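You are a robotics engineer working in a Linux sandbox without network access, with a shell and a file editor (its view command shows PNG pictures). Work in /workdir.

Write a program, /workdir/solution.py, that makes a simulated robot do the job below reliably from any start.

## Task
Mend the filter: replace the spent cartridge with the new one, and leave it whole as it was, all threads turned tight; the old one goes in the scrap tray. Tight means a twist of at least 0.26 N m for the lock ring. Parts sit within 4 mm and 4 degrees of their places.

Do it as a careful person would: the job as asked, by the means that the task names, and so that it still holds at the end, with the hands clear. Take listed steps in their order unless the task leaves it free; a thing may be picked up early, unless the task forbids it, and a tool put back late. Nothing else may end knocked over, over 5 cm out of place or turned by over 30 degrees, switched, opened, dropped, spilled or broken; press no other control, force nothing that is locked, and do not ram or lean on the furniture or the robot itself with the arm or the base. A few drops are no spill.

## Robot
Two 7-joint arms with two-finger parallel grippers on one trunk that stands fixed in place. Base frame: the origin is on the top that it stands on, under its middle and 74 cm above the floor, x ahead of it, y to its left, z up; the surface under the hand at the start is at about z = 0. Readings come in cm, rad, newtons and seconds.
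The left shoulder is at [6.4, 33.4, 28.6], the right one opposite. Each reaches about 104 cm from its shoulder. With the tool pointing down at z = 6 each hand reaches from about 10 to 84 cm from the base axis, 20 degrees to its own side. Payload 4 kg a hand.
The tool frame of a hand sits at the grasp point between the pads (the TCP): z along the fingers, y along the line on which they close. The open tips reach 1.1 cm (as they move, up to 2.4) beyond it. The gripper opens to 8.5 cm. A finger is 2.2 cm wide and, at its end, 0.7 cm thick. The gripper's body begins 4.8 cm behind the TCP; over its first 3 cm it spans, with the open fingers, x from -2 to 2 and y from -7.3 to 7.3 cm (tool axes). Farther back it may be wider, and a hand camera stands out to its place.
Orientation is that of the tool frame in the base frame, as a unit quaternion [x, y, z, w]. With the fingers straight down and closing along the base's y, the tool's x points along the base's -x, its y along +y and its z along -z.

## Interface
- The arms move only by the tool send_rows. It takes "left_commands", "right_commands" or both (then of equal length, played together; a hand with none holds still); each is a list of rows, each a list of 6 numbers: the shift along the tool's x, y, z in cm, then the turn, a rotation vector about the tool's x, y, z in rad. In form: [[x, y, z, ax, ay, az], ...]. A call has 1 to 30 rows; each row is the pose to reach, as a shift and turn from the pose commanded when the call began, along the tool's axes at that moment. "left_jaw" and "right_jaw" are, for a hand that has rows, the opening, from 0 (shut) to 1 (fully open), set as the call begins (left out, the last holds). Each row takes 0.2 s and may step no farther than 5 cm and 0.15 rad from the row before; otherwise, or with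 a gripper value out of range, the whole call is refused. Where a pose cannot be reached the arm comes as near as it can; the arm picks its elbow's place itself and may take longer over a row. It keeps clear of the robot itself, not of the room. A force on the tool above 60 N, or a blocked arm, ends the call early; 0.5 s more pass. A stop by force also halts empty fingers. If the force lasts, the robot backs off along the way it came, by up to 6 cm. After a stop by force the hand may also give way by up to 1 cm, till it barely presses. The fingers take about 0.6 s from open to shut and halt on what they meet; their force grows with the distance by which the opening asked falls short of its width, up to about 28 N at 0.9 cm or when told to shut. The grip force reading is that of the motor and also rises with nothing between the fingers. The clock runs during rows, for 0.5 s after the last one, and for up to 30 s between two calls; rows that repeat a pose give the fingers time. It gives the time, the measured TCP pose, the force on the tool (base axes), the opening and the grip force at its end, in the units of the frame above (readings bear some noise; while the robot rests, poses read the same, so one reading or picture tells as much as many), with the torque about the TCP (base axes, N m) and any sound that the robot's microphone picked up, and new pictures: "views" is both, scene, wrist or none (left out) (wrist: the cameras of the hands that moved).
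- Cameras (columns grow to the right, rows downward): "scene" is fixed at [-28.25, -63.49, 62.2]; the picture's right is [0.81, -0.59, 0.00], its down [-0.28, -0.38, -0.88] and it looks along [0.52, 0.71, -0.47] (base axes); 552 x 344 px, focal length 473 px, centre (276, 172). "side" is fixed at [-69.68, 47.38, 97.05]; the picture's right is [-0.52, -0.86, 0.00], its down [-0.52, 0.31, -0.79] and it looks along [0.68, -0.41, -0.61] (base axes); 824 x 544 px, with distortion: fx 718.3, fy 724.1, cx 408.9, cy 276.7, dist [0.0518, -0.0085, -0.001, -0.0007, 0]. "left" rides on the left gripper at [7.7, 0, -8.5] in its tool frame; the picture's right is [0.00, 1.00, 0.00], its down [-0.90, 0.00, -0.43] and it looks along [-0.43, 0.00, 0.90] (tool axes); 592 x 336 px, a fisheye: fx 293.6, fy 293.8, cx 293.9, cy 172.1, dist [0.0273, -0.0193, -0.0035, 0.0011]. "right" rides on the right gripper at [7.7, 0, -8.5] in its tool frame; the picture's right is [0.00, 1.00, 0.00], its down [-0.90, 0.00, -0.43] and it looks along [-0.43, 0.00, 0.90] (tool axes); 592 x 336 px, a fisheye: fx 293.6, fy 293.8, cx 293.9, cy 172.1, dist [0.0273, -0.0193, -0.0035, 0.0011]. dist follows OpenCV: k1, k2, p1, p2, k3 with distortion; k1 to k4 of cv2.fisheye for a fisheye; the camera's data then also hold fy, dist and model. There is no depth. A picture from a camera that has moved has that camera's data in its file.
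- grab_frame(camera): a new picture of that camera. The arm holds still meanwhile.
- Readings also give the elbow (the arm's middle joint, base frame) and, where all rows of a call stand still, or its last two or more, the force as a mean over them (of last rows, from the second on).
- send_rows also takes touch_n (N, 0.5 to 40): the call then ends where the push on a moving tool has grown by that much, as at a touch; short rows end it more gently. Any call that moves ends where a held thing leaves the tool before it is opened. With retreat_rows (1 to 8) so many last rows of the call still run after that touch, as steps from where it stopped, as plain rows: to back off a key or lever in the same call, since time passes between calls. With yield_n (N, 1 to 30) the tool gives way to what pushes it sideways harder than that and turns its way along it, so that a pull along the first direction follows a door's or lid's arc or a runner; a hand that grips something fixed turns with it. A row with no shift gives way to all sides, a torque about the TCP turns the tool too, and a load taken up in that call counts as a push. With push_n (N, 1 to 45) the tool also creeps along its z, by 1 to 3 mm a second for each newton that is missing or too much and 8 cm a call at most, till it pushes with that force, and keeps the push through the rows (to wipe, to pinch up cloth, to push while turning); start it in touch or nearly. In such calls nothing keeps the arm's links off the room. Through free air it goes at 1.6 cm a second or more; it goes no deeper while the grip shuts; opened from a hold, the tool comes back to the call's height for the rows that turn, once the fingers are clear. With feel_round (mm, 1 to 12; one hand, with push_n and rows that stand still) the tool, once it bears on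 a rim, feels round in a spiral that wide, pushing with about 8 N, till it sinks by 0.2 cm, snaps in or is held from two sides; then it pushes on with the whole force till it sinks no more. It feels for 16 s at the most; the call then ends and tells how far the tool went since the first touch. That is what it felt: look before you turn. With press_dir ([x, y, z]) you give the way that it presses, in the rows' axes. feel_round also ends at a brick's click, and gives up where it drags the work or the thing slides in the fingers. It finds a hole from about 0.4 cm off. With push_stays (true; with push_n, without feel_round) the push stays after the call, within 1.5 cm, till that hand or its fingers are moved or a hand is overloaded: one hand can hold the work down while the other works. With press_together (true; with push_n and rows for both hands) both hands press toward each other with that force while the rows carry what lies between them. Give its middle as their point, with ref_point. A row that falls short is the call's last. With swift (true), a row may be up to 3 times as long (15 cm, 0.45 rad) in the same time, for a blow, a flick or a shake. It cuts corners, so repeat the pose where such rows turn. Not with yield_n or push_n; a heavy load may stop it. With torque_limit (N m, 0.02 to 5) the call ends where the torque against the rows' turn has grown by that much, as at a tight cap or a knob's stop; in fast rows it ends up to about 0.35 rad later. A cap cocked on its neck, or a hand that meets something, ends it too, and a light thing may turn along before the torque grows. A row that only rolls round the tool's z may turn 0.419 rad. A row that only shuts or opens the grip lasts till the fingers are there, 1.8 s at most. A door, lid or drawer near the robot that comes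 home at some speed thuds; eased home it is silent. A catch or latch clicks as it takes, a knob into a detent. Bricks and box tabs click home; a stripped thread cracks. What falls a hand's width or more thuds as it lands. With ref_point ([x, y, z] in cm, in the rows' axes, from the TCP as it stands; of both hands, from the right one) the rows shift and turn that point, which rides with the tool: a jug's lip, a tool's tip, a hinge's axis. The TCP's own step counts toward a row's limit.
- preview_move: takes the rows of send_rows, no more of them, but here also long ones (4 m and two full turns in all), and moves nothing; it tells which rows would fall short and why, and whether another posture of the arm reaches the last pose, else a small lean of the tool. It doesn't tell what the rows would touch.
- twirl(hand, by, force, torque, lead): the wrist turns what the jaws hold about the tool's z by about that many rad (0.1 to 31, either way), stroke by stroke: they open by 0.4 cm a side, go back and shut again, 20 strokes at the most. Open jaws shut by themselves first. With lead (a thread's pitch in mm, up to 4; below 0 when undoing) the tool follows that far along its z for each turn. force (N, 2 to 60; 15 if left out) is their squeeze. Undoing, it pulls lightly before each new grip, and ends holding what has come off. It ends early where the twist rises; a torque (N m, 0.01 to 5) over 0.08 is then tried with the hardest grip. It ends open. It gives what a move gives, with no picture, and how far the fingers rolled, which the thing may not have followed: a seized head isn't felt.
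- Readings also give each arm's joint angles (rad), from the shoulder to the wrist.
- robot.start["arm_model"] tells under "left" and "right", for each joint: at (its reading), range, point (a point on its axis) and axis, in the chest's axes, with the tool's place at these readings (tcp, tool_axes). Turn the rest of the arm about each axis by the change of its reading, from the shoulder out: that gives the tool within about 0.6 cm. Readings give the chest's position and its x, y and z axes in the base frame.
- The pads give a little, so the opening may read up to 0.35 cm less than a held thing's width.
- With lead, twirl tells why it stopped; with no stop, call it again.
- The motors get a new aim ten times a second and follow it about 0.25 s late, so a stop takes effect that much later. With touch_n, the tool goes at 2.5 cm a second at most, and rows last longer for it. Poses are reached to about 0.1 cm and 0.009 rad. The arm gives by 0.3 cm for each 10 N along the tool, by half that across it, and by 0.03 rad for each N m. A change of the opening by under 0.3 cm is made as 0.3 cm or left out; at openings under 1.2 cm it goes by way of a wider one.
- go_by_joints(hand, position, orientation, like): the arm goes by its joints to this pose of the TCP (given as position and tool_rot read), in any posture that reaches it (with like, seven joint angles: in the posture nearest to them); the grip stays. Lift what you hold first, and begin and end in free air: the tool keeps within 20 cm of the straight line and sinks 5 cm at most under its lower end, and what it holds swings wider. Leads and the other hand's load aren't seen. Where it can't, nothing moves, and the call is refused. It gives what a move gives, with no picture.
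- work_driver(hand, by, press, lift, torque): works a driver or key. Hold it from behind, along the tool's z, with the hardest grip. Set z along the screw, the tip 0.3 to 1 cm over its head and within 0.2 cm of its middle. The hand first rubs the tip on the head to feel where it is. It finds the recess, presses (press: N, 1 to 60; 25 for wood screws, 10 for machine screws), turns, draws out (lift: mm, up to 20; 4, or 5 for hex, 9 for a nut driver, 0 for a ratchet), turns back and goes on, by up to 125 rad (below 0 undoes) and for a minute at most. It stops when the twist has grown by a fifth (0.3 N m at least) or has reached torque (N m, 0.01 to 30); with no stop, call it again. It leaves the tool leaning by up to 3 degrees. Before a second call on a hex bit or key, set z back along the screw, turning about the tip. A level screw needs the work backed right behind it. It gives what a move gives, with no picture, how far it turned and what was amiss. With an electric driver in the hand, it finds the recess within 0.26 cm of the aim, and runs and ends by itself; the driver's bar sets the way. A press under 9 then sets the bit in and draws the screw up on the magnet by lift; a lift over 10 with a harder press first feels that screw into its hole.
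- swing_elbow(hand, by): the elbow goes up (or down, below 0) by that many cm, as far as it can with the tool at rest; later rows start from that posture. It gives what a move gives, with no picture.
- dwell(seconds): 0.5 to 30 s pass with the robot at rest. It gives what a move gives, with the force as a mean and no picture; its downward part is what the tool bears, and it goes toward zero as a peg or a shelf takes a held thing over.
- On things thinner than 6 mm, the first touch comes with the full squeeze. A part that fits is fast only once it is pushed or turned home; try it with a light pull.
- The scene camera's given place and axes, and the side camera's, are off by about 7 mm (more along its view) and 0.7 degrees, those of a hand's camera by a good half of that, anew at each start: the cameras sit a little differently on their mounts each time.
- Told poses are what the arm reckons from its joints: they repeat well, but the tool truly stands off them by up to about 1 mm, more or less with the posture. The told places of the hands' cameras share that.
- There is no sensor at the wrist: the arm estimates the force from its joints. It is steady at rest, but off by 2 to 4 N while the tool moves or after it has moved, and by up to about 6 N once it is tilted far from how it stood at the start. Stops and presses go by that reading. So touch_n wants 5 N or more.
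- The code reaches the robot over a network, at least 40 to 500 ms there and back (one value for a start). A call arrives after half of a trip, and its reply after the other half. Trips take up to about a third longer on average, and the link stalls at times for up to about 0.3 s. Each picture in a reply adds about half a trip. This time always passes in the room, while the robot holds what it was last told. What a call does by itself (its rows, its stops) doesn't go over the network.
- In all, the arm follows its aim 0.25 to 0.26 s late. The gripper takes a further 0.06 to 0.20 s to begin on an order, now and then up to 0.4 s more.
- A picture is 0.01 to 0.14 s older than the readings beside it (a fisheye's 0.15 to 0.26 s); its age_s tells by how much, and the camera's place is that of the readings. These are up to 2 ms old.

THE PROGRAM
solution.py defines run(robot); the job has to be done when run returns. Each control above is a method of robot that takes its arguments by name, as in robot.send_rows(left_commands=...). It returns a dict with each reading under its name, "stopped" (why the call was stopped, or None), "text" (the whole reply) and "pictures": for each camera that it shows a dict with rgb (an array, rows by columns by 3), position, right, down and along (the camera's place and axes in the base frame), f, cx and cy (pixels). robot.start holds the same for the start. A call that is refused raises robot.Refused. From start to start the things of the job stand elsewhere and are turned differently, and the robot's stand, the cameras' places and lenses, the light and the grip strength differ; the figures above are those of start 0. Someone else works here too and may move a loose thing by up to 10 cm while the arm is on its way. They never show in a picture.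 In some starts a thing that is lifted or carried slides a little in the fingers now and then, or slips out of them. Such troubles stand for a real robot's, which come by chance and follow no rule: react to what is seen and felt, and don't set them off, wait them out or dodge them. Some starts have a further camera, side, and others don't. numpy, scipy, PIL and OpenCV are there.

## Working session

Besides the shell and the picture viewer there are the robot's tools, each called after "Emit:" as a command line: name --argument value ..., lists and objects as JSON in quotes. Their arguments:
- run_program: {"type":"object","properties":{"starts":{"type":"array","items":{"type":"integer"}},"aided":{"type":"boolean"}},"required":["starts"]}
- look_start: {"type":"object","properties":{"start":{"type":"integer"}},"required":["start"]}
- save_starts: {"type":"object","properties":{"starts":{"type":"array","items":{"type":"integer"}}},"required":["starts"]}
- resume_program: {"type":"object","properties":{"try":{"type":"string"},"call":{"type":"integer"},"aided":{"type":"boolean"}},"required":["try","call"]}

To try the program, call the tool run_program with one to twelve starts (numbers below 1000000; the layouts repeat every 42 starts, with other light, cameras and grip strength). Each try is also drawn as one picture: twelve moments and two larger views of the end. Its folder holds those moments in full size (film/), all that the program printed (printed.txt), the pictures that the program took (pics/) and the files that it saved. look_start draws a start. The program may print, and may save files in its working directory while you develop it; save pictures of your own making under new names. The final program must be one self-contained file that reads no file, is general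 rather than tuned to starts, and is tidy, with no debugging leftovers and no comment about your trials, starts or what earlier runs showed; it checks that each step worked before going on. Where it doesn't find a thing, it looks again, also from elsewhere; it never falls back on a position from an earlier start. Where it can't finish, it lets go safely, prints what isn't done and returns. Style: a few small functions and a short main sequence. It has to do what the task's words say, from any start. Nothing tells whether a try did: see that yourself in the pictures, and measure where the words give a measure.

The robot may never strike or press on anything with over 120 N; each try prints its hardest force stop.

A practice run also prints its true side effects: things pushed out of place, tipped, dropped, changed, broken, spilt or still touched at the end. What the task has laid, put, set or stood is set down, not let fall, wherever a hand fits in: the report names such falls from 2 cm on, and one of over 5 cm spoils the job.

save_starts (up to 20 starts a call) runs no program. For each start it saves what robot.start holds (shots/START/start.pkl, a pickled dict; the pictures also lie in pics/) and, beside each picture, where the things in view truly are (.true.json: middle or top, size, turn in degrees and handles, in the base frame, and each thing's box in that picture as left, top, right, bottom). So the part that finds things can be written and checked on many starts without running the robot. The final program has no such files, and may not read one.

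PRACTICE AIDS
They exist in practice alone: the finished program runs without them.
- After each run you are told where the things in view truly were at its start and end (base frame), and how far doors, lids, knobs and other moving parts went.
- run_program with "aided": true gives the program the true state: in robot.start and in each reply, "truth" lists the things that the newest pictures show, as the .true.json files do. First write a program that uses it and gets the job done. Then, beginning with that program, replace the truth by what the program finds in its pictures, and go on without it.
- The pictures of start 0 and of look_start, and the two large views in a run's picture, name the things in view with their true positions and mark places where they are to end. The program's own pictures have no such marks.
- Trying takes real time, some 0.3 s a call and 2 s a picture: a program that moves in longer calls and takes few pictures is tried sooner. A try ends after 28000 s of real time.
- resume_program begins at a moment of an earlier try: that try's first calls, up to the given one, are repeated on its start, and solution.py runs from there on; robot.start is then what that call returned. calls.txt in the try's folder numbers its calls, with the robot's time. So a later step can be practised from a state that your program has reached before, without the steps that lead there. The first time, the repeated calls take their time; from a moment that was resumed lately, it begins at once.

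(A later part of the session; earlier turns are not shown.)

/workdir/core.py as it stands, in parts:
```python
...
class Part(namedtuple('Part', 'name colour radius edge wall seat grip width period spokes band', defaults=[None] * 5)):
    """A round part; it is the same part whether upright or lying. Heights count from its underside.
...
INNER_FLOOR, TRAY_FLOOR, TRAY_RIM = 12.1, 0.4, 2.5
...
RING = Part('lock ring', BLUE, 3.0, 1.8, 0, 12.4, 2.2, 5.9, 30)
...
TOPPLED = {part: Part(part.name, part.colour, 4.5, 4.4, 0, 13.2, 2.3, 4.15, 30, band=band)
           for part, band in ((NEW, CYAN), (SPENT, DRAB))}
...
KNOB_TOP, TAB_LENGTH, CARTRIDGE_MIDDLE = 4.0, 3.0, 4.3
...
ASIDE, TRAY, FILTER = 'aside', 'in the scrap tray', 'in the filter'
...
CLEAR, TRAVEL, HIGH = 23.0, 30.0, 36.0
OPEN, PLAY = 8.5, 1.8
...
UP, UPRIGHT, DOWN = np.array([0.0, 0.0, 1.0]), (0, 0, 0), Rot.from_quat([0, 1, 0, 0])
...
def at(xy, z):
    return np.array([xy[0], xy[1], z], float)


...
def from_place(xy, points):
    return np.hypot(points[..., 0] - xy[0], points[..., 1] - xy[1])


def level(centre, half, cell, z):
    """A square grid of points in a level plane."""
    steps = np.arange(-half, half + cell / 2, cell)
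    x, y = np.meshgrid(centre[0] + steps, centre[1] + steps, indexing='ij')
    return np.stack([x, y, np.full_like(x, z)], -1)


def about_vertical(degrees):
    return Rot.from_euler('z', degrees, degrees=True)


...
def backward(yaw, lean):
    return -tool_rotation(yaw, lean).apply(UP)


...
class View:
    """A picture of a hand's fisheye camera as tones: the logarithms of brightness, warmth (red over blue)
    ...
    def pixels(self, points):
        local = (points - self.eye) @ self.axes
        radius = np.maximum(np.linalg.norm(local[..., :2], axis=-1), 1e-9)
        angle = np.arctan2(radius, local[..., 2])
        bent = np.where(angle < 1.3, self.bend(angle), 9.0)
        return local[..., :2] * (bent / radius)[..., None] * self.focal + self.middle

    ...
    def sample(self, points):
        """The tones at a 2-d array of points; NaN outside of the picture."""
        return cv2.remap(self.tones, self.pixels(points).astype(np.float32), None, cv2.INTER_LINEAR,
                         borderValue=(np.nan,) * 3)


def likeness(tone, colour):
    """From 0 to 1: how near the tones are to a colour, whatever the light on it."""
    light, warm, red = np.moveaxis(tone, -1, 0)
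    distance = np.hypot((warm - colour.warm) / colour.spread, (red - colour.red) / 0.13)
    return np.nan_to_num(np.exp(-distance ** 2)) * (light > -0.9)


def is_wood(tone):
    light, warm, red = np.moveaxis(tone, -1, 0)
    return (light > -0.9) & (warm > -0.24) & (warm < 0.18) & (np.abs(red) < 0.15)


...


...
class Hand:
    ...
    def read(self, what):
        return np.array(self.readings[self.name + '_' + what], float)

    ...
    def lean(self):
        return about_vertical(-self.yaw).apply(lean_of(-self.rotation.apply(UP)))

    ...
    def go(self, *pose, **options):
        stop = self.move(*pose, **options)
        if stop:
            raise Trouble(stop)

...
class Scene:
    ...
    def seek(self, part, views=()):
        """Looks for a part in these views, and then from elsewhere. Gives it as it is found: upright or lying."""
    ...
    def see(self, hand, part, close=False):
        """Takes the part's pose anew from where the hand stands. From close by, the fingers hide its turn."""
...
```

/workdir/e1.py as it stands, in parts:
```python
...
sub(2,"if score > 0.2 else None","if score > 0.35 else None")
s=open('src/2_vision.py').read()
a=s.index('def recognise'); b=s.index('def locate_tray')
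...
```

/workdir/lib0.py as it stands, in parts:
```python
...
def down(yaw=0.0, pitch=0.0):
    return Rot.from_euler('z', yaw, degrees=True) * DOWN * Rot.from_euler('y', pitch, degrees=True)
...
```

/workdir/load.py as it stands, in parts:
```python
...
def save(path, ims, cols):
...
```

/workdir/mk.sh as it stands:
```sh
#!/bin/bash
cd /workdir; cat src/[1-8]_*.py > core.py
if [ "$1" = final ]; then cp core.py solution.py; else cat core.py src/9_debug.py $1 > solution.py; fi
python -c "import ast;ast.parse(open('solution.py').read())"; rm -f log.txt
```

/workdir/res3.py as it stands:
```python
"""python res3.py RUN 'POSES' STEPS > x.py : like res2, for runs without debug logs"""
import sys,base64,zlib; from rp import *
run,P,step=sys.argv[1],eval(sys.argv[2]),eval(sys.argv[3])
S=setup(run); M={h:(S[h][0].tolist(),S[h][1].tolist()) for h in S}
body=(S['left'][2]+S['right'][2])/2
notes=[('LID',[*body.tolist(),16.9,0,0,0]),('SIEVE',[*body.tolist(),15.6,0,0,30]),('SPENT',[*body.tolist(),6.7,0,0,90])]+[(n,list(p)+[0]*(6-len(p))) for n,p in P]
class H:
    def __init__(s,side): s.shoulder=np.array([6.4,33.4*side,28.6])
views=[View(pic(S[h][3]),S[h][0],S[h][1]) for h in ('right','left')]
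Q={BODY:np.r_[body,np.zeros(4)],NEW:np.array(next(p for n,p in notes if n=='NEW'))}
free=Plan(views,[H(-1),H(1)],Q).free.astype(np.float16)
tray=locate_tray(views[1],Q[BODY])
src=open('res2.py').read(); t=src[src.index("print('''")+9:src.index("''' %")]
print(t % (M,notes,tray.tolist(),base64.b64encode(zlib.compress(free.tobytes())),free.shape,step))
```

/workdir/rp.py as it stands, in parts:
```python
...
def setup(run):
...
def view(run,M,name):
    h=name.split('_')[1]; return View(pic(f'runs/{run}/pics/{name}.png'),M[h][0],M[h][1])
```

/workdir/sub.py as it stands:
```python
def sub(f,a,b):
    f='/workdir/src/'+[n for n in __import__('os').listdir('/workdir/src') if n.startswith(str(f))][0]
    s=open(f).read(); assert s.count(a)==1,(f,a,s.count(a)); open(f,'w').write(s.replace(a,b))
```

```bash
cd /workdir && python - <<'E'
from sub import sub
sub(1, """KNOB_TOP, TAB_LENGTH""", """ON_EDGE = TOPPLED[RING] = Part(RING.name, BLUE, 3.0, 6.0, 0, INNER_FLOOR, 5.0, 1.8, 30, band=BLUE)
KNOB_TOP, TAB_LENGTH""")
sub(1, """INNER_FLOOR, TRAY_FLOOR, TRAY_RIM = 12.1, 0.4, 2.5
""", "")
sub(1, """PALE, BLUE, BROWN = """, """INNER_FLOOR, TRAY_FLOOR, TRAY_RIM = 12.1, 0.4, 2.5
PALE, BLUE, BROWN = """)
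sub(2, '''def unevenness(''', '''def convex(view, points):
    return cv2.convexHull(view.pixels(points).astype(np.float32))


def search_on_edge(view, part, near, half, z):
    """The ring on its edge shows as a blue patch with the outline of a wheel, seen nearly along its faces."""
    grid = level(near, half + 4, 0.12, z + part.radius)
    tone = view.sample(grid)
    labels, _ = ndimage.label(likeness(tone, part.colour) > 0.2)
    wheel = [(x * part.radius, y * part.width / 2, up * part.radius)
             for x, up, _ in map(heading, range(0, 360, 15)) for y in (1, -1)]
    found = [(0, None)]
    for label in np.flatnonzero(np.bincount(labels.ravel())[1:] > 400) + 1:
        patch, middle = convex(view, grid[labels == label]), grid[labels == label].mean(0)
        sight = (middle - view.eye) / np.linalg.norm(middle - view.eye)
        if z < 5 and is_wood(tone[from_place(middle, grid) < 5]).mean() < 0.25:
            continue
        for turn in (turn for turn in range(0, 180, 3) if abs(sight @ heading(turn + 90)) < 0.45):
            shape = convex(view, middle + about_vertical(turn).apply(wheel))
            shared = cv2.intersectConvexConvex(patch, shape)[0]
            found.append((shared / (cv2.contourArea(patch) + cv2.contourArea(shape) - shared),
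                          np.r_[at(middle, z), 0, 0, turn]))
    return max(found, key=lambda entry: entry[0])


def unevenness(''')
sub(2, """    if part.lying:
        score, pose = search_toppled""", """    if part is ON_EDGE:
        overlap, pose = search_on_edge(view, part, near, half, z)
        return pose if overlap > 0.75 else None
    if part.lying:
        score, pose = search_toppled""")
E
./mk.sh final; cat > t_edge.py <<'E'
import glob, json, sys, time, numpy as np
from PIL import Image
from core import *
def load(f):
    d=json.load(open(f[:-4]+'.json')); d=d.get('camera',d) if isinstance(d.get('camera',None),dict) else d
    d={k:(np.array(v) if isinstance(v,list) else v) for k,v in d.items()}; d['rgb']=np.array(Image.open(f).convert('RGB')); return d
fs=[f for f in sorted(glob.glob('runs/079_start403/pics/*.png')) if not f.split('/')[-1].startswith('000')]
wood={}
for f in fs:
    n=f.split('_')[-1][:-4]
    v=View(load(f),np.zeros(6),wood.get(n)); wood[n]=v.wood
    t=time.time()
    s,p=search_on_edge(v,ON_EDGE,np.array([14,-4.]),24,0)
    s2,p2=search_on_edge(v,ON_EDGE,np.array([16.5,3.]),6,12.1)
    print(f[-13:], round(s,2), None if p is None else np.round(p,1), '| filter', round(s2,2), round(time.time()-t,2))
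E
cat runs/079_start403/pics/126_right.json | head -c 600; echo; python t_edge.py
```

```text
{"position": [16.54, -1.5, 44.41], "right": [0.7673, 0.6413, -0.0019], "down": [0.5787, -0.6912, 0.4329], "along": [0.2763, -0.3333, -0.9015], "f": 293.6, "cx": 293.9, "cy": 172.1, "fy": 293.8, "dist": [0.0273, -0.0193, -0.0035, 0.0011], "model": "fisheye", "age_s": 0.217}
005_right.png 0 None | filter 0.58 0.09
008_right.png 0.49 [  4.1  -0.7   0.    0.    0.  120. ] | filter 0.57 0.07
010_right.png 0.61 [ 4.8 -1.3  0.   0.   0.  96. ] | filter 0.65 0.07
013_right.png 0 None | filter 0.66 0.07
015_right.png 0 None | filter 0.64 0.07
018_right.png 0 None | filter 0.32 0.07
/022_left.png 0 None | filter 0.56 0.07
/025_left.png 0.68 [  5.5  -0.3   0.    0.    0.  105. ] | filter 0.57 0.06
/027_left.png 0.63 [ 6.2 -0.   0.   0.   0.  90. ] | filter 0.62 0.07
/030_left.png 0 None | filter 0.63 0.07
/032_left.png 0 None | filter 0.64 0.06
/035_left.png 0 None | filter 0.57 0.06
/040_left.png 0 None | filter 0.57 0.07
/042_left.png 0 None | filter 0.6 0.08
/045_left.png 0 None | filter 0.64 0.07
/053_left.png 0 None | filter 0 0.04
/061_left.png 0 None | filter 0 0.05
/065_left.png 0 None | filter 0.41 0.06
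071_right.png 0 None | filter 0.41 0.06
073_right.png 0 None | filter 0.41 0.07
076_right.png 0 None | filter 0.41 0.07
083_right.png 0 None | filter 0 0.05
090_right.png 0 None | filter 0 0.06
094_right.png 0 None | filter 0.6 0.07
/100_left.png 0.49 [  4.5  -1.6   0.    0.    0.  126. ] | filter 0.68 0.09
/103_left.png 0.57 [ 4.9 -2.2  0.   0.   0.  99. ] | filter 0.76 0.07
/105_left.png 0.59 [ 5.  -2.8  0.   0.   0.  99. ] | filter 0.7 0.07
/122_left.png 0.85 [  4.2  -9.2   0.    0.    0.  129. ] | filter 0.5 0.07
126_right.png 0.86 [  4.4  -8.2   0.    0.    0.  120. ] | filter 0.37 0.08
/129_left.png 0.88 [  4.   -8.4   0.    0.    0.  120. ] | filter 0.51 0.07
133_right.png 0.92 [  4.3  -9.    0.    0.    0.  123. ] | filter 0.59 0.07
/137_left.png 0.88 [  4.9  -8.5   0.    0.    0.  120. ] | filter 0 0.07
141_right.png 0.84 [  5.   -8.6   0.    0.    0.  120. ] | filter 0.5 0.07
/145_left.png 0.89 [  4.   -8.7   0.    0.    0.  120. ] | filter 0.42 0.07
148_right.png 0.89 [  4.4  -8.1   0.    0.    0.  120. ] | filter 0 0.07
/152_left.png 0.84 [  3.8  -8.5   0.    0.    0.  120. ] | filter 0.53 0.07
156_right.png 0.81 [  3.1  -8.1   0.    0.    0.  120. ] | filter 0 0.07
/159_left.png 0 None | filter 0.56 0.05
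163_right.png 0.77 [  4.5  -9.6   0.    0.    0.  162. ] | filter 0.47 0.06
/166_left.png 0.9 [  4.2  -8.9   0.    0.    0.  120. ] | filter 0 0.06
170_right.png 0.88 [  4.6  -8.1   0.    0.    0.  123. ] | filter 0 0.07
/173_left.png 0.79 [  3.7  -8.7   0.    0.    0.  126. ] | filter 0.53 0.07
177_right.png 0.84 [  3.5  -8.8   0.    0.    0.  120. ] | filter 0 0.07
```

```bash
cd /workdir && python - <<'E'
from sub import sub
sub(2, "likeness(tone, part.colour) > 0.2)", "likeness(tone, part.colour) > 0.35)")
sub(2, "return pose if overlap > 0.75 else None", "return pose if overlap > 0.8 else None")
sub(5, """        pose = self.poses[part]
        if where == ASIDE:""", """        pose = self.poses[part]
        if part is ON_EDGE:
            return False
        if where == ASIDE:""")
sub(6, """    angles = (0, 0.2, -0.2, 0.4, -0.4)
    return [(roll, pitch, 0) for roll in (angles if part.lying else [0]) for pitch in angles]
""", """    angles = (0, 0.2, -0.2, 0.4, -0.4)
    return [(roll, pitch, 0) for roll in (angles if is_toppled_cartridge(part) else [0]) for pitch in angles]


def is_toppled_cartridge(part):
    return part.lying and part is not ON_EDGE


def end_lean(part, lean):
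    \"\"\"How the hand leans when it sets the part down. A ring on its edge is tipped so far that it settles flat.\"\"\"
    return (0.75, lean[1], 0) if part is ON_EDGE else lean
""")
sub(6, "room_at_goals(round(end) % 360, lean, width + PLAY) for end in ends]))",
       "room_at_goals(round(end) % 360, tipped, width + PLAY) for end in ends]))")
sub(6, "        opening, ends = width + PLAY + abs(skew) / 25, yaw - skew + turn + changes",
       "        opening, ends, tipped = width + PLAY + abs(skew) / 25, yaw - skew + turn + changes, end_lean(part, lean)")
sub(6, "    if part.lying and where != FILTER:\n        found += rolling", "    if is_toppled_cartridge(part) and where != FILTER:\n        found += rolling")
sub(6, """            end = way.goal + UP * part.grip
            path += [np.r_[place, way.end_yaw, way.lean]
                     for place in (at(end, TRAVEL), end, end + backward(way.end_yaw, way.lean) * 10)]""",
"""            end, tipped = way.goal + UP * part.grip, end_lean(part, way.lean)
            path += [np.r_[place, way.end_yaw, tipped]
                     for place in (at(end, TRAVEL), end, end + backward(way.end_yaw, tipped) * 10)]""")
sub(6, "    part, hand, attitude = way.part, way.hand, (way.end_yaw, way.lean)",
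       "    part, hand, attitude = way.part, way.hand, (way.end_yaw, end_lean(way.part, way.lean))")
sub(6, "    way.hand.go(at(way.goal, TRAVEL), way.end_yaw, way.lean)", "    way.hand.go(at(way.goal, TRAVEL), way.end_yaw, end_lean(way.part, way.lean))")
sub(6, """    scene.see(way.hand, way.part)
    return way.part
""", """    if way.part is ON_EDGE:
        return scene.seek(RING)
    scene.see(way.hand, way.part)
    return way.part
""")
E
./mk.sh final; cat > t_edge.py <<'E'
import sys; from rp import *
from multiprocessing import Pool
def one(s):
    run=f'079_start{s}'; M=setup(run); out=[]
    body=(M['left'][2]+M['right'][2])/2
    for f in sorted(glob.glob(f'runs/{run}/pics/*.png')):
        n=f.split('/')[-1][:-4]
        if n.startswith('000'): continue
        v=view(run,M,n)
        for near,half,z in ((np.array([14,-4.]),24,0),(body,6,12.1)):
            sc,p=search_on_edge(v,ON_EDGE,near,half,z)
            if sc>0.72: out.append(f'{s} {n} {sc:.2f} {p}')
    return out
with Pool(6) as P:
    for o in P.map(one,range(400,412)): print(*o,sep='\n')
E
time python t_edge.py; python res3.py 079_start403 "[('NEW',[10.1,-13.4,0,0,0,0])]" "[3]" | cut -c1-220
```

```text
400 100_right 0.76 [ 15.7    2.78  12.1    0.     0.   105.  ]
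400 119_right 0.75 [ -2.56  15.56   0.     0.     0.   123.  ]
400 123_right 0.79 [-1.07 15.15  0.    0.    0.   18.  ]
400 126_left 0.81 [-1.38 15.56  0.    0.    0.   30.  ]
400 131_right 0.76 [-1.36 15.65  0.    0.    0.   75.  ]
400 133_right 0.78 [ -1.08  16.16   0.     0.     0.   132.  ]
400 136_right 0.76 [-1.22 15.47  0.    0.    0.   57.  ]
400 138_right 0.74 [-1.09 15.1   0.    0.    0.   39.  ]
400 140_right 0.75 [-0.98 14.86  0.    0.    0.   24.  ]
400 147_right 0.78 [-0.76 15.79  0.    0.    0.   51.  ]
400 160_left 0.79 [-1.15 15.43  0.    0.    0.    6.  ]
400 173_left 0.80 [-1.01 15.35  0.    0.    0.    0.  ]
400 180_left 0.82 [ -0.86  14.84   0.     0.     0.   174.  ]
400 191_right 0.75 [ -2.54  15.54   0.     0.     0.   126.  ]
400 208_right 0.77 [ 15.98   2.88  12.1    0.     0.   102.  ]
400 214_right 0.77 [ 16.08   2.66  12.1    0.     0.   135.  ]
400 216_right 0.73 [ 16.02   2.53  12.1    0.     0.   171.  ]
400 229_right 0.77 [ 15.95   2.47  12.1    0.     0.   135.  ]
401 101_left 0.76 [15.97  3.23 12.1   0.    0.   75.  ]
401 121_left 0.74 [ 17.3 -14.8   0.    0.    0.   66. ]
401 125_left 0.78 [ 17.98 -14.13   0.     0.     0.   150.  ]
401 130_right 0.77 [ 17.9  -14.94   0.     0.     0.    36.  ]
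401 183_left 0.80 [ 17.5 -14.1   0.    0.    0.   30. ]
401 188_left 0.74 [ 17.35 -14.8    0.     0.     0.    60.  ]
401 205_left 0.76 [16.21  3.15 12.1   0.    0.   75.  ]
401 212_right 0.77 [ 16.25   2.46  12.1    0.     0.   138.  ]
401 215_right 0.73 [ 16.07   2.36  12.1    0.     0.   174.  ]
401 228_right 0.77 [ 16.06   2.28  12.1    0.     0.   138.  ]
401 230_right 0.72 [ 15.87   2.06  12.1    0.     0.   174.  ]
402 099_right 0.75 [ 16.91   3.41  12.1    0.     0.   141.  ]
402 120_right 0.73 [ 27.48 -10.56   0.     0.     0.   123.  ]
402 128_left 0.77 [ 26.36 -10.54   0.     0.     0.    60.  ]
402 132_right 0.84 [ 26.73 -10.27   0.     0.     0.    51.  ]
402 134_right 0.74 [27.6  -9.54  0.    0.    0.   63.  ]
402 161_left 0.75 [26.62 -9.07  0.    0.    0.    3.  ]
402 163_left 0.79 [ 26.26 -11.28   0.     0.     0.   120.  ]
402 165_left 0.74 [ 26.   -11.43   0.     0.     0.   162.  ]
402 187_right 0.76 [ 26.75 -10.13   0.     0.     0.    12.  ]
402 192_right 0.72 [ 27.45 -10.51   0.     0.     0.   144.  ]
402 209_right 0.76 [ 16.74   3.28  12.1    0.     0.   141.  ]
402 216_right 0.77 [ 16.19   2.66  12.1    0.     0.   144.  ]
402 231_right 0.76 [ 16.01   2.44  12.1    0.     0.   147.  ]
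402 271_left 0.76 [16.24  1.59 12.1   0.    0.   42.  ]
402 305_left 0.76 [23.01 10.43 12.1   0.    0.    0.  ]
403 103_left 0.77 [16.01  2.98 12.1   0.    0.   78.  ]
403 122_left 0.83 [  4.33  -9.13   0.     0.     0.   129.  ]
403 126_right 0.81 [  4.51  -8.97   0.     0.     0.   117.  ]
403 129_left 0.85 [  4.03  -8.71   0.     0.     0.   123.  ]
403 133_right 0.91 [  4.19  -8.5    0.     0.     0.   123.  ]
403 137_left 0.86 [  4.79  -8.8    0.     0.     0.   123.  ]
403 141_right 0.80 [  4.52  -8.99   0.     0.     0.   117.  ]
403 145_left 0.87 [  4.23  -8.68   0.     0.     0.   120.  ]
403 148_right 0.82 [  4.68  -8.79   0.     0.     0.   117.  ]
403 152_left 0.85 [  3.79  -8.74   0.     0.     0.   126.  ]
403 156_right 0.76 [  3.15  -7.83   0.     0.     0.   126.  ]
403 166_left 0.89 [  4.41  -8.78   0.     0.     0.   120.  ]
403 170_right 0.84 [  5.07  -8.63   0.     0.     0.   123.  ]
403 173_left 0.79 [  3.72  -9.1    0.     0.     0.   126.  ]
403 177_right 0.81 [  3.52  -8.43   0.     0.     0.   126.  ]
404 082_left 0.75 [15.58  2.69 12.1   0.    0.    3.  ]
404 103_right 0.73 [16.72  2.66 12.1   0.    0.   27.  ]
404 125_right 0.74 [ 24.08 -12.7    0.     0.     0.     9.  ]
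404 129_right 0.76 [ 23.32 -12.31   0.     0.     0.     6.  ]
404 132_right 0.74 [ 23.86 -12.13   0.     0.     0.    45.  ]
404 167_left 0.74 [ 24.34 -12.6    0.     0.     0.    30.  ]
404 186_right 0.82 [ 23.05 -11.71   0.     0.     0.    24.  ]
404 191_right 0.73 [ 19.78 -16.45   0.     0.     0.    39.  ]
404 200_left 0.79 [ 19.52 -16.16   0.     0.     0.    54.  ]
404 205_left 0.73 [ 19.6 -16.9   0.    0.    0.   84. ]
404 222_left 0.77 [16.16  3.1  12.1   0.    0.   75.  ]
404 229_right 0.77 [ 16.21   2.72  12.1    0.     0.   141.  ]
404 231_right 0.72 [ 16.08   2.59  12.1    0.     0.   174.  ]
404 245_right 0.77 [ 16.05   2.52  12.1    0.     0.   138.  ]
404 297_left 0.72 [14.32  1.64 12.1   0.    0.   78.  ]
405 099_right 0.76 [15.87  3.02 12.1   0.    0.   72.  ]
405 118_right 0.74 [ 23.45 -11.87   0.     0.     0.    54.  ]
405 125_left 0.75 [ 23.6  -11.45   0.     0.     0.    54.  ]
405 129_right 0.80 [ 23.9  -11.19   0.     0.     0.     9.  ]
405 132_right 0.76 [ 24.26 -11.92   0.     0.     0.    45.  ]
405 160_left 0.81 [ 23.53 -11.15   0.     0.     0.    45.  ]
405 162_left 0.79 [ 23.47 -11.9    0.     0.     0.    93.  ]
405 165_left 0.77 [ 23.06 -11.94   0.     0.     0.   135.  ]
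405 173_left 0.74 [ 23.5  -12.11   0.     0.     0.   114.  ]
405 181_left 0.77 [ 23.52 -12.18   0.     0.     0.   114.  ]
405 183_left 0.78 [ 23.46 -12.2    0.     0.     0.    99.  ]
405 202_right 0.83 [ 23.53 -11.71   0.     0.     0.    21.  ]
405 207_right 0.73 [ 23.48 -11.8    0.     0.     0.    54.  ]
405 224_right 0.76 [16.09  2.96 12.1   0.    0.   72.  ]
405 230_right 0.77 [ 16.22   2.63  12.1    0.     0.   138.  ]
405 232_right 0.72 [ 16.13   2.5   12.1    0.     0.   174.  ]
405 245_right 0.76 [ 16.05   2.43  12.1    0.     0.   141.  ]
405 354_left 0.74 [23.47 10.25 12.1   0.    0.    0.  ]
406 098_right 0.76 [ 15.82   2.81  12.1    0.     0.   102.  ]
406 117_right 0.74 [ -1.6   15.45   0.     0.     0.   135.  ]
406 121_right 0.78 [-0.17 15.25  0.    0.    0.   18.  ]
406 124_left 0.81 [-0.61 15.32  0.    0.    0.   30.  ]
406 131_right 0.79 [ -0.16  16.2    0.     0.     0.   129.  ]
406 133_right 0.72 [-0.46 14.71  0.    0.    0.   18.  ]
406 135_right 0.73 [-0.36 14.48  0.    0.    0.    9.  ]
406 138_right 0.72 [-0.27 14.29  0.    0.    0.    0.  ]
406 144_right 0.78 [ 0.05 15.85  0.    0.    0.   54.  ]
406 191_right 0.74 [ -1.59  15.47   0.     0.     0.   135.  ]
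406 208_right 0.77 [ 16.04   2.87  12.1    0.     0.   102.  ]
406 215_right 0.76 [ 16.2   2.7  12.1   0.    0.  138. ]
406 230_right 0.76 [ 16.05   2.51  12.1    0.     0.   138.  ]
407 100_right 0.77 [21.46  3.51 12.1   0.    0.   12.  ]
407 103_right 0.73 [ 21.47   3.76  12.1    0.     0.   165.  ]
407 121_right 0.74 [ 32.94 -27.41   0.     0.     0.    18.  ]
407 129_left 0.78 [ 32.17 -26.64   0.     0.     0.   174.  ]
407 133_right 0.74 [ 32.24 -26.5    0.     0.     0.    66.  ]
407 162_left 0.77 [ 32.66 -26.67   0.     0.     0.    48.  ]
407 184_left 0.72 [ 32.82 -25.99   0.     0.     0.    54.  ]
407 191_right 0.74 [ 32.15 -26.54   0.     0.     0.    69.  ]
407 195_right 0.74 [ 33.   -27.47   0.     0.     0.    18.  ]
407 213_right 0.75 [21.74  3.3  12.1   0.    0.   15.  ]
407 219_right 0.77 [ 21.3   2.7  12.1   0.    0.  138. ]
407 221_right 0.73 [ 21.25   2.63  12.1    0.     0.   168.  ]
407 234_right 0.76 [ 21.13   2.5   12.1    0.     0.   138.  ]
407 307_right 0.75 [ 29.03   0.34  12.1    0.     0.   108.  ]
408 103_right 0.76 [ 21.9    3.57  12.1    0.     0.   141.  ]
408 127_right 0.79 [ 7.67 14.02  0.    0.    0.   21.  ]
408 131_left 0.78 [ 7.28 13.4   0.    0.    0.   30.  ]
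408 138_right 0.77 [  7.66  14.72   0.     0.     0.   114.  ]
408 140_right 0.72 [ 7.63 14.05  0.    0.    0.   72.  ]
408 151_right 0.79 [  7.62  14.92   0.     0.     0.   150.  ]
408 158_right 0.75 [  7.98  15.35   0.     0.     0.   177.  ]
408 164_left 0.79 [ 8.01 13.56  0.    0.    0.   39.  ]
408 190_right 0.79 [ 7.77 14.12  0.    0.    0.   75.  ]
408 195_right 0.73 [  7.18  14.76   0.     0.     0.   153.  ]
408 212_right 0.76 [ 21.75   3.38  12.1    0.     0.   135.  ]
408 218_right 0.76 [ 21.26   2.87  12.1    0.     0.   138.  ]
408 221_right 0.72 [ 21.16   2.74  12.1    0.     0.   171.  ]
408 234_right 0.76 [ 21.1    2.67  12.1    0.     0.   138.  ]
409 100_right 0.78 [16.27  3.54 12.1   0.    0.    9.  ]
409 121_right 0.74 [ 31.74 -26.39   0.     0.     0.    36.  ]
409 129_left 0.77 [ 30.86 -25.78   0.     0.     0.    84.  ]
409 133_right 0.73 [ 31.35 -25.37   0.     0.     0.   150.  ]
409 138_right 0.75 [ 30.48 -25.15   0.     0.     0.    78.  ]
409 191_right 0.73 [ 31.11 -25.36   0.     0.     0.    75.  ]
409 195_right 0.73 [ 31.68 -26.44   0.     0.     0.     6.  ]
409 213_right 0.78 [16.33  3.26 12.1   0.    0.   15.  ]
409 219_right 0.78 [ 16.19   2.68  12.1    0.     0.   141.  ]
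409 234_right 0.76 [ 16.05   2.5   12.1    0.     0.   135.  ]
409 333_left 0.73 [ 9.7  10.04 12.1   0.    0.    3.  ]
410 100_left 0.75 [16.01  3.13 12.1   0.    0.   72.  ]
410 124_left 0.78 [ 23.45 -20.72   0.     0.     0.    39.  ]
410 129_right 0.77 [ 22.26 -20.64   0.     0.     0.    54.  ]
410 133_right 0.75 [ 22.39 -20.5    0.     0.     0.    60.  ]
410 159_left 0.72 [ 22.49 -20.43   0.     0.     0.    24.  ]
410 181_left 0.77 [ 22.77 -20.82   0.     0.     0.    69.  ]
410 203_left 0.76 [16.29  3.05 12.1   0.    0.   81.  ]
410 210_right 0.77 [ 16.26   2.85  12.1    0.     0.   141.  ]
410 226_right 0.76 [ 16.11   2.66  12.1    0.     0.   141.  ]
411 100_right 0.76 [15.94  3.22 12.1   0.    0.   69.  ]
411 123_right 0.84 [30.63 21.71  0.    0.    0.    6.  ]
411 126_left 0.80 [30.39 21.69  0.    0.    0.    3.  ]
411 150_right 0.85 [30.65 21.66  0.    0.    0.    6.  ]
411 153_left 0.78 [30.51 21.73  0.    0.    0.    3.  ]
411 173_right 0.74 [ 30.7   21.99   0.     0.     0.   162.  ]
411 186_left 0.76 [30.65 21.69  0.    0.    0.   12.  ]
411 212_right 0.86 [ 30.09  21.83   0.     0.     0.   168.  ]
411 234_right 0.76 [16.16  3.14 12.1   0.    0.   72.  ]
411 240_right 0.77 [ 16.32   2.83  12.1    0.     0.   138.  ]
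411 242_right 0.72 [ 16.2    2.73  12.1    0.     0.   105.  ]
411 255_right 0.77 [ 16.12   2.66  12.1    0.     0.   138.  ]
411 293_right 0.73 [ 14.56   3.47  12.1    0.     0.   108.  ]

import base64, zlib
_run = run
def run(robot):
    robot.start.setdefault('arm_model', {k: {'point': [[0, 0, 0], [6.3, 33.4 * s, 0]]} for k, s in (('left', 1), ('right', -1))})
    if 'chest position' not in robot.start: robot.start.update(robot.dwell(seconds=0.5))
    def survey(job):
        _D['rd'] = job.left.readings; M = {'right': ([-0.38785013706322896, -0.09362994175153001, 0.21372683131209472, -0.012003530058942266, 0.002162402773401851, -0.007398057297569509], [4.622867584228516, 0.4953835904
        for h in job.hands: h.mount, h.wood = np.array(M[h.name][0]), np.array(M[h.name][1], np.float32)
        for n, p in [('LID', [16.586910103421573, 2.998228189765365, 16.9, 0, 0, 0]), ('SIEVE', [16.586910103421573, 2.998228189765365, 15.6, 0, 0, 30]), ('SPENT', [16.586910103421573, 2.998228189765365, 6.7, 0, 0, 90]),
        job.plan = Plan.__new__(Plan); job.plan.poses = job.poses; job.tray = np.array([16.711910247802734, 19.748228073120117, 0.4])
        job.plan.free = np.frombuffer(zlib.decompress(base64.b64decode(b'eJzMfQl4FEX6/gAGI6BAFDBBICgLIjeByTVHT1/TUVBjXPECWVAiHogXGs9whCjioiuaBdn8RBEjhxogMEkmk7nvAVTiroC6sMoiCgoqKLrL/510evqcSeLK7v/5npBQM11d3/vd1VXVXcK6BHU
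        job.busy = min(job.hands, key=lambda h: abs(h.position[1]))
    def first(job):
        _, step, *args = keep[0]
        if step is transfer:
            part = args[0]
            if job.busy.width < 8: job.poses[part] = np.r_[job.busy.position[:2], np.zeros(4)]
            job.busy.let_go(); form = job.seek(part); saved = job.poses.pop(part); sk = job.seek
            def once(p, *a):
                job.seek = sk; job.poses[p] = saved; return form
            job.seek = once
    keep = [STEPS[i] for i in [3]]
    STEPS[:] = [('survey', survey), ('first', first)] + keep
    _run(robot)

real	1m0.368s
user	1m44.769s
sys	0m12.446s
```

```bash
cd /workdir && python - <<'E'
from sub import sub
sub(2, "likeness(tone, part.colour) > 0.35)", "likeness(tone, part.colour) > 0.25)")
sub(2, "abs(sight @ heading(turn + 90)) < 0.45):", "abs(sight @ heading(turn + 90)) < 0.25):")
E
./mk.sh final; sed -i 's/range(400,412)/(400,402,403,405,411,404)/; s/sc>0.72/sc>0.7/' t_edge.py; time python t_edge.py
```

```text
400 098_right 0.78 [ 5.26 -0.56  0.    0.    0.   90.  ]
400 138_right 0.70 [-1.11 15.08  0.    0.    0.   15.  ]
400 140_right 0.72 [-0.99 14.86  0.    0.    0.   12.  ]
400 186_right 0.71 [-0.68 15.78  0.    0.    0.   93.  ]
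400 201_right 0.72 [  5.13  -0.39   0.     0.     0.   102.  ]
400 208_right 0.75 [ 5.6  -0.26  0.    0.    0.   93.  ]
402 009_right 0.70 [ 4.98 -1.74  0.    0.    0.   84.  ]
402 023_left 0.76 [ 5.26 -0.07  0.    0.    0.   99.  ]
402 161_left 0.75 [26.62 -9.05  0.    0.    0.    3.  ]
403 105_left 0.73 [ 5.09 -2.63  0.    0.    0.   99.  ]
403 122_left 0.70 [  4.31  -9.11   0.     0.     0.   150.  ]
403 129_left 0.86 [  4.02  -8.68   0.     0.     0.   120.  ]
403 133_right 0.72 [  4.18  -8.49   0.     0.     0.   144.  ]
403 137_left 0.86 [  4.78  -8.79   0.     0.     0.   120.  ]
403 141_right 0.78 [  4.51  -8.97   0.     0.     0.   111.  ]
403 145_left 0.89 [  4.22  -8.67   0.     0.     0.   120.  ]
403 148_right 0.87 [  4.66  -8.73   0.     0.     0.   120.  ]
403 152_left 0.80 [  3.79  -8.74   0.     0.     0.   132.  ]
403 156_right 0.74 [  3.16  -7.78   0.     0.     0.   129.  ]
403 166_left 0.89 [  4.41  -8.8    0.     0.     0.   120.  ]
403 170_right 0.85 [  5.06  -8.62   0.     0.     0.   123.  ]
403 177_right 0.70 [  3.55  -8.41   0.     0.     0.   141.  ]
405 024_left 0.74 [  5.32  -0.06   0.     0.     0.   102.  ]
405 069_right 0.72 [  5.14  -0.15   0.     0.     0.   102.  ]
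405 072_right 0.76 [ 5.53 -0.07  0.    0.    0.   96.  ]
405 162_left 0.76 [ 5.56  3.62  0.    0.    0.   75.  ]
405 165_left 0.82 [ 5.91  7.4   0.    0.    0.   96.  ]
405 296_right 0.75 [ -2.03 -27.05   0.     0.     0.    81.  ]
411 173_right 0.73 [ 30.7   21.97   0.     0.     0.   159.  ]
411 212_right 0.72 [30.1  21.83  0.    0.    0.   12.  ]
411 293_right 0.74 [ 14.57   3.45  12.1    0.     0.   108.  ]
404 297_left 0.70 [14.38  1.68 12.1   0.    0.   72.  ]
real	0m30.943s
user	0m53.219s
sys	0m5.820s
```

```bash
cd /workdir && python - <<'E'
import re
s=open('src/2_vision.py').read()
a,b=s.index('def convex('),s.index('def unevenness(')
s=s[:a]+'''def overlap(view, points, others):
    """From 0 to 1: how well two clouds of points cover each other in the picture."""
    hulls = [cv2.convexHull(view.pixels(cloud).astype(np.float32)) for cloud in (points, others)]
    shared = cv2.intersectConvexConvex(*hulls)[0]
    return shared / (sum(map(cv2.contourArea, hulls)) - shared)


def locate_on_edge(view, part, near, half, z):
    """The ring on its edge shows as a blue patch with the outline of a wheel that is seen along its faces."""
    grid = level(near, half + 4, 0.12, z + part.radius)
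    tone = view.sample(grid)
    like = likeness(tone, part.colour)
    labels, _ = ndimage.label(like > 0.25)
    wheel = [(x * part.radius, y * part.width / 2, up * part.radius)
             for x, up, _ in map(heading, range(0, 360, 15)) for y in (1, -1)]
    for label in np.flatnonzero(np.bincount(labels.ravel())[1:] > 400) + 1:
        patch = grid[labels == label]
        middle, sight = patch.mean(0), patch.mean(0) - view.eye
        on_table = is_wood(tone[from_place(middle, grid) < 5]).mean() > 0.25
        share, turn = max((overlap(view, patch, middle + about_vertical(turn).apply(wheel)), turn)
                          for turn in range(0, 180, 3))
        edgewise = abs(sight @ heading(turn + 90)) < 0.35 * np.linalg.norm(sight)
        if share > 0.78 and edgewise and np.median(like[labels == label]) > 0.6 and (on_table or z > 5):
            return np.r_[at(middle, z), 0, 0, turn]
    return None


'''+s[b:]
s=s.replace("""        overlap, pose = search_on_edge(view, part, near, half, z)
        return pose if overlap > 0.8 else None
""","""        return locate_on_edge(view, part, near, half, z)
""")
open('src/2_vision.py','w').write(s)
t=open('t_edge.py').read()
t=t.replace("sc,p=search_on_edge(","p=locate_on_edge(").replace("if sc>0.7: out.append(f'{s} {n} {sc:.2f} {p}')","if p is not None: out.append(f'{s} {n} {p}')").replace("(400,402,403,405,411,404)","range(400,412)")
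open('t_edge.py','w').write(t)
E
./mk.sh final; time python t_edge.py
python res3.py 079_start403 "[('NEW',[10.1,-13.4,0,0,0,0]),('SIEVE',[-1,16,0,0,0,30]),('LID',[34,27,0,0,0,0]),('RING',[16.5,3,12.4,0,0,0])]" "[3,6]" > x.py; ./mk.sh x.py; sed -n 88,97p runs/079_start403/calls.txt
```

```text
403 126_right [  4.48  -8.93   0.     0.     0.   117.  ]
403 129_left [  4.02  -8.68   0.     0.     0.   120.  ]
403 137_left [  4.78  -8.79   0.     0.     0.   120.  ]
403 141_right [  4.51  -8.97   0.     0.     0.   117.  ]
403 145_left [  4.22  -8.67   0.     0.     0.   120.  ]
403 148_right [  4.66  -8.73   0.     0.     0.   120.  ]
403 156_right [  3.16  -7.78   0.     0.     0.   120.  ]
403 166_left [  4.41  -8.8    0.     0.     0.   120.  ]
403 170_right [  5.06  -8.62   0.     0.     0.   123.  ]








88 239.6 s send_rows
89 241.5 s send_rows
90 246.9 s send_rows
91 249.6 s send_rows
92 251.2 s send_rows
93 252.7 s send_rows
94 254.6 s send_rows
95 255.8 s send_rows
96 264.3 s go_by_joints
97 264.4 s grab_frame
real	1m27.313s
user	2m38.126s
sys	0m10.890s
```

Emit:
resume_program --try "079_start403" --call 96 --aided true

```text
start 403: the program ran to its end; ended at 659 s after 146 calls; force stops 0; side effects: none; picture: runs/080_start403/film.png
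truly, at the start (base frame, cm): new cartridge middle [10.3, -13.3, 4.3], turned 87.0 degrees; grit sieve middle [16.5, 3.0, 16.6], turned -90.0 degrees; filter lid middle [16.5, 3.0, 18.9], turned -90.0 degrees; scrap top [16.5, 19.5, 0.4], turned -90.0 degrees; leaflet middle [35.8, -4.2, 13.3], turned -92.0 degrees; leaflet middle [47.8, 57.0, 13.3], turned -90.0 degrees; strainer basket middle [25.0, 44.5, 3.7], turned -90.0 degrees; pusher middle [28.0, 56.0, 4.5], turned -90.0 degrees; water filter middle [15.0, 3.0, 8.6], turned -90.0 degrees
truly, at the end (base frame, cm): new cartridge middle [10.0, -13.5, 4.3], turned 91.0 degrees; grit sieve middle [-1.0, 16.0, 1.0], turned -91.0 degrees; filter lid middle [34.0, 27.0, 2.0], turned -90.0 degrees; lock ring middle [4.5, -8.5, 3.0], turned 120.0 degrees; spent cartridge middle [16.5, 3.0, 11.0], turned -90.0 degrees; scrap top [16.5, 19.5, 0.4], turned -90.0 degrees; juice bottle middle [31.5, -46.5, 6.4], turned -90.0 degrees; juice bottle middle [31.5, -55.0, 6.4], turned -90.0 degrees; leaflet middle [47.8, 57.0, 13.3], turned -90.0 degrees; juice bottle middle [23.5, -46.5, 6.4], turned -90.0 degrees; juice bottle middle [23.5, -55.0, 6.4], turned -90.0 degrees; pusher middle [28.0, 56.0, 4.5], turned -90.0 degrees; strainer basket middle [25.0, 44.5, 3.7], turned -90.0 degrees; juice bottle middle [15.5, -46.5, 6.4], turned -90.0 degrees; juice bottle middle [15.5, -55.0, 6.4], turned -90.0 degrees
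Looking again: the lock ring is not where it was
Looking again: the lock ring is not where it was
Looking again: the lock ring is not where it was
Looking again: the lock ring is not where it was
Looking again: the lock ring is not where it was
Looking again: the lock ring is not where it was
Looking again: the lock ring is not where it was
Looking again: the lock ring is not where it was
Looking again: the lock ring is not where it was
Looking again: the lock ring is not where it was
Looking again: the lock ring is not where it was
Looking again: the lock ring is not where it was
Stopped: the lock ring could not be put aside. Not done: undo the lock ring; put the lock ring on
```

```bash
cd /workdir; cp final_079.py solution.py; cut -c1-200 runs/080_start403/log.txt | head -40; python - <<'E'
import pickle,glob,cv2,numpy as np
fs=sorted(glob.glob('runs/080_start403/v*.pkl'))[:6]
print(fs)
ims=[cv2.imdecode(pickle.load(open(f,'rb'))['png'],1)[...,::-1] for f in fs]
while len(ims)<6: ims.append(ims[-1])
cv2.imwrite('v080.png',np.vstack([np.hstack(ims[:3]),np.hstack(ims[3:])]))
E
```

```text
 322.1   v004 loc-lying [ 4.57 -8.92  0.  ] tilt 0 turn 111 err [ 0.07 -0.42 -0.8 ] tilt 90 yaw 120.0 BAD
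 334.4 WAY lock ring aside left yaw 111.0 141.0 pitch 0,-0.4 w 1.8 goal [  0. -16.   0.] room -2.2 previews 1
 337.0   v005 loc-lying [ 4.38 -8.18  0.  ] tilt 0 turn 120 err [-0.12  0.32 -0.8 ] tilt 90 yaw 120.0 BAD
 354.0   v007 loc-lying [ 4.53 -8.64  0.  ] tilt 0 turn 120 err [ 0.03 -0.14 -0.8 ] tilt 90 yaw 120.0 BAD
 356.5 WAY lock ring aside left yaw 120.0 150.0 pitch 0,-0.4 w 1.8 goal [  0. -18.   0.] room -3.3 previews 1
 359.1   v008 loc-lying [ 4.3  -8.16  0.  ] tilt 0 turn 120 err [-0.2   0.34 -0.8 ] tilt 90 yaw 120.0 BAD
 379.0   v010 loc-lying [ 4.41 -8.91  0.  ] tilt 0 turn 123 err [-0.09 -0.41 -0.8 ] tilt 90 yaw 120.0 BAD
 384.9 WAY lock ring aside left yaw 123.0 153.0 pitch 0,-0.4 w 1.8 goal [  0. -18.   0.] room -2.9 previews 1
 387.5   v011 loc-lying [ 4.15 -7.97  0.  ] tilt 0 turn 120 err [-0.35  0.53 -0.8 ] tilt 90 yaw 120.0 BAD
 408.2   v013 loc-lying [ 4.79 -8.55  0.  ] tilt 0 turn 123 err [ 0.29 -0.05 -0.8 ] tilt 90 yaw 120.0 BAD
 413.9 WAY lock ring aside left yaw 123.0 153.0 pitch 0,-0.4 w 1.8 goal [  0. -18.   0.] room -2.9 previews 1
 416.5   v014 loc-lying [ 4.19 -8.15  0.  ] tilt 0 turn 123 err [-0.31  0.35 -0.8 ] tilt 90 yaw 120.0 BAD
 433.0   v016 loc-lying [ 4.49 -8.56  0.  ] tilt 0 turn 120 err [-0.01 -0.06 -0.8 ] tilt 90 yaw 120.0 BAD
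 435.5 WAY lock ring aside left yaw 120.0 150.0 pitch 0,-0.4 w 1.8 goal [  0. -18.   0.] room -3.3 previews 1
 438.1   v017 loc-lying [ 4.44 -8.33  0.  ] tilt 0 turn 120 err [-0.06  0.17 -0.8 ] tilt 90 yaw 120.0 BAD
 458.2   v019 loc-lying [ 4.38 -8.94  0.  ] tilt 0 turn 120 err [-0.12 -0.44 -0.8 ] tilt 90 yaw 120.0 BAD
 464.2 WAY lock ring aside left yaw 120.0 150.0 pitch 0,-0.4 w 1.8 goal [  0. -18.   0.] room -3.3 previews 1
 466.8   v020 loc-lying [ 4.27 -8.11  0.  ] tilt 0 turn 120 err [-0.23  0.39 -0.8 ] tilt 90 yaw 120.0 BAD
 488.5   v022 loc-lying [ 4.77 -8.53  0.  ] tilt 0 turn 123 err [ 0.27 -0.03 -0.8 ] tilt 90 yaw 120.0 BAD
 494.1 WAY lock ring aside left yaw 123.0 153.0 pitch 0,-0.4 w 1.8 goal [  0. -18.   0.] room -2.9 previews 1
 496.7   v023 loc-lying [ 4.22 -8.21  0.  ] tilt 0 turn 120 err [-0.28  0.29 -0.8 ] tilt 90 yaw 120.0 BAD
 513.4   v025 loc-lying [ 4.49 -8.51  0.  ] tilt 0 turn 120 err [-0.01 -0.01 -0.8 ] tilt 90 yaw 120.0 BAD
 515.9 WAY lock ring aside left yaw 120.0 150.0 pitch 0,-0.4 w 1.8 goal [  0. -18.   0.] room -3.3 previews 1
 518.5   v026 loc-lying [ 4.32 -8.2   0.  ] tilt 0 turn 120 err [-0.18  0.3  -0.8 ] tilt 90 yaw 120.0 BAD
 537.7   v028 loc-lying [ 4.39 -9.04  0.  ] tilt 0 turn 120 err [-0.11 -0.54 -0.8 ] tilt 90 yaw 120.0 BAD
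 543.6 WAY lock ring aside left yaw 120.0 150.0 pitch 0,-0.4 w 1.8 goal [  0. -18.   0.] room -3.3 previews 1
 546.2   v029 loc-lying [ 4.27 -8.1   0.  ] tilt 0 turn 120 err [-0.23  0.4  -0.8 ] tilt 90 yaw 120.0 BAD
 567.5   v031 loc-lying [ 4.8  -8.48  0.  ] tilt 0 turn 123 err [ 0.3   0.02 -0.8 ] tilt 90 yaw 120.0 BAD
 573.1 WAY lock ring aside left yaw 123.0 153.0 pitch 0,-0.4 w 1.8 goal [  0. -18.   0.] room -2.9 previews 1
 575.8   v032 loc-lying [ 4.33 -8.37  0.  ] tilt 0 turn 120 err [-0.17  0.13 -0.8 ] tilt 90 yaw 120.0 BAD
 594.7   v034 loc-lying [ 4.56 -8.59  0.  ] tilt 0 turn 120 err [ 0.06 -0.09 -0.8 ] tilt 90 yaw 120.0 BAD
 597.2 WAY lock ring aside left yaw 120.0 150.0 pitch 0,-0.4 w 1.8 goal [  0. -18.   0.] room -3.3 previews 1
 599.8   v035 loc-lying [ 4.31 -8.19  0.  ] tilt 0 turn 120 err [-0.19  0.31 -0.8 ] tilt 90 yaw 120.0 BAD
 620.5   v037 loc-lying [ 4.43 -8.95  0.  ] tilt 0 turn 120 err [-0.07 -0.45 -0.8 ] tilt 90 yaw 120.0 BAD
 626.4 WAY lock ring aside left yaw 120.0 150.0 pitch 0,-0.4 w 1.8 goal [  0. -18.   0.] room -3.3 previews 1
 629.0   v038 loc-lying [ 4.32 -8.18  0.  ] tilt 0 turn 120 err [-0.18  0.32 -0.8 ] tilt 90 yaw 120.0 BAD
 652.2   v040 loc-lying [ 4.79 -8.57  0.  ] tilt 0 turn 123 err [ 0.29 -0.07 -0.8 ] tilt 90 yaw 120.0 BAD
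['runs/080_start403/v001_left_viewsof_x.pkl', 'runs/080_start403/v002_right_viewsof_x.pkl', 'runs/080_start403/v003_left_viewsof_x.pkl', 'runs/080_start403/v004_right_viewsof_x.pkl', 'runs/080_start403/v005_left_see_loc.pkl', 'runs/080_start403/v006_left_see_loc.pkl']
```

View /workdir/v080.png

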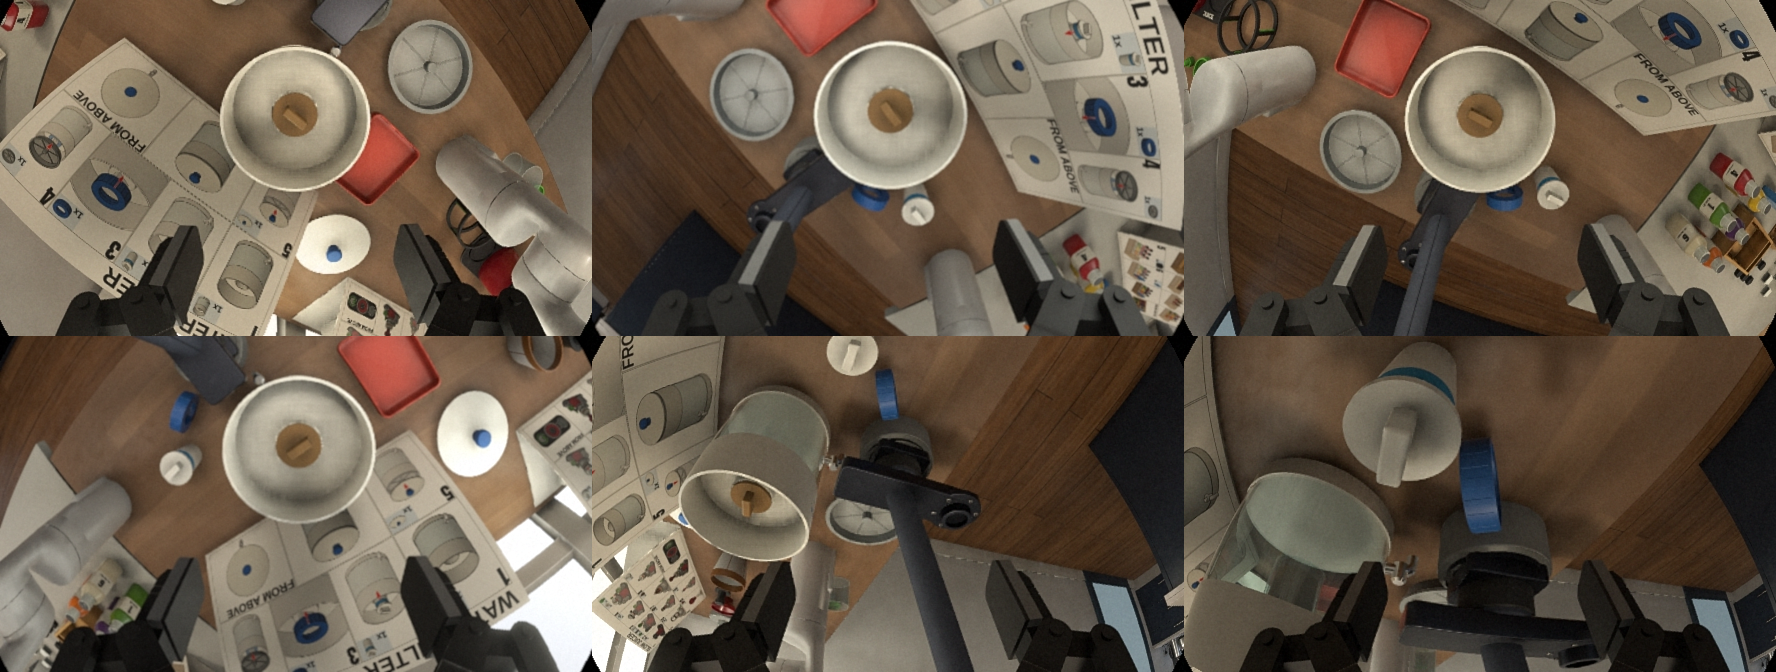

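```bash
cd /workdir && mv src src_080_unfinished && cp -r src_079 src && cp final_079.py solution.py && cmp solution.py runs/079_start411/solution.py && echo "identical to the tested file"; grep -n -i "truth\|debug\|open(\|pickle\|start [0-9]" solution.py; python -c "import solution; print(callable(solution.run))"
for s in 404 411; do echo == $s; grep -c . runs/079_start$s/calls.txt; cat runs/079_start$s/printed.txt; done
ls runs/079_start405/film | tail -4
python - <<'E'
from PIL import Image
import glob
ims=[]
for s in range(400,412):
    m=Image.open(f'runs/079_start{s}/film.png'); ims.append(m.crop((0,600,640,1000)).resize((560,350)))
o=Image.new('RGB',(560*3,350*4))
for i,m in enumerate(ims): o.paste(m,((i%3)*560,(i//3)*350))
o.save('ends079.png')
E
```

```text
identical to the tested file
True
== 404
297
Looking again: stopped in row 10 (right hand): the held thing left the tool; the commanded pose is now the measured one
Looking again: the lock ring is not where it was
The lock ring is tight: it bore 0.55 N m.
The filter is mended.
== 411
296
Looking again: stopped in row 11 (right hand): the held thing left the tool; the commanded pose is now the measured one
The lock ring is tight: it bore 0.75 N m.
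The filter is mended.
08_423s.png
09_577s.png
10_678s.png
11_797s.png
```

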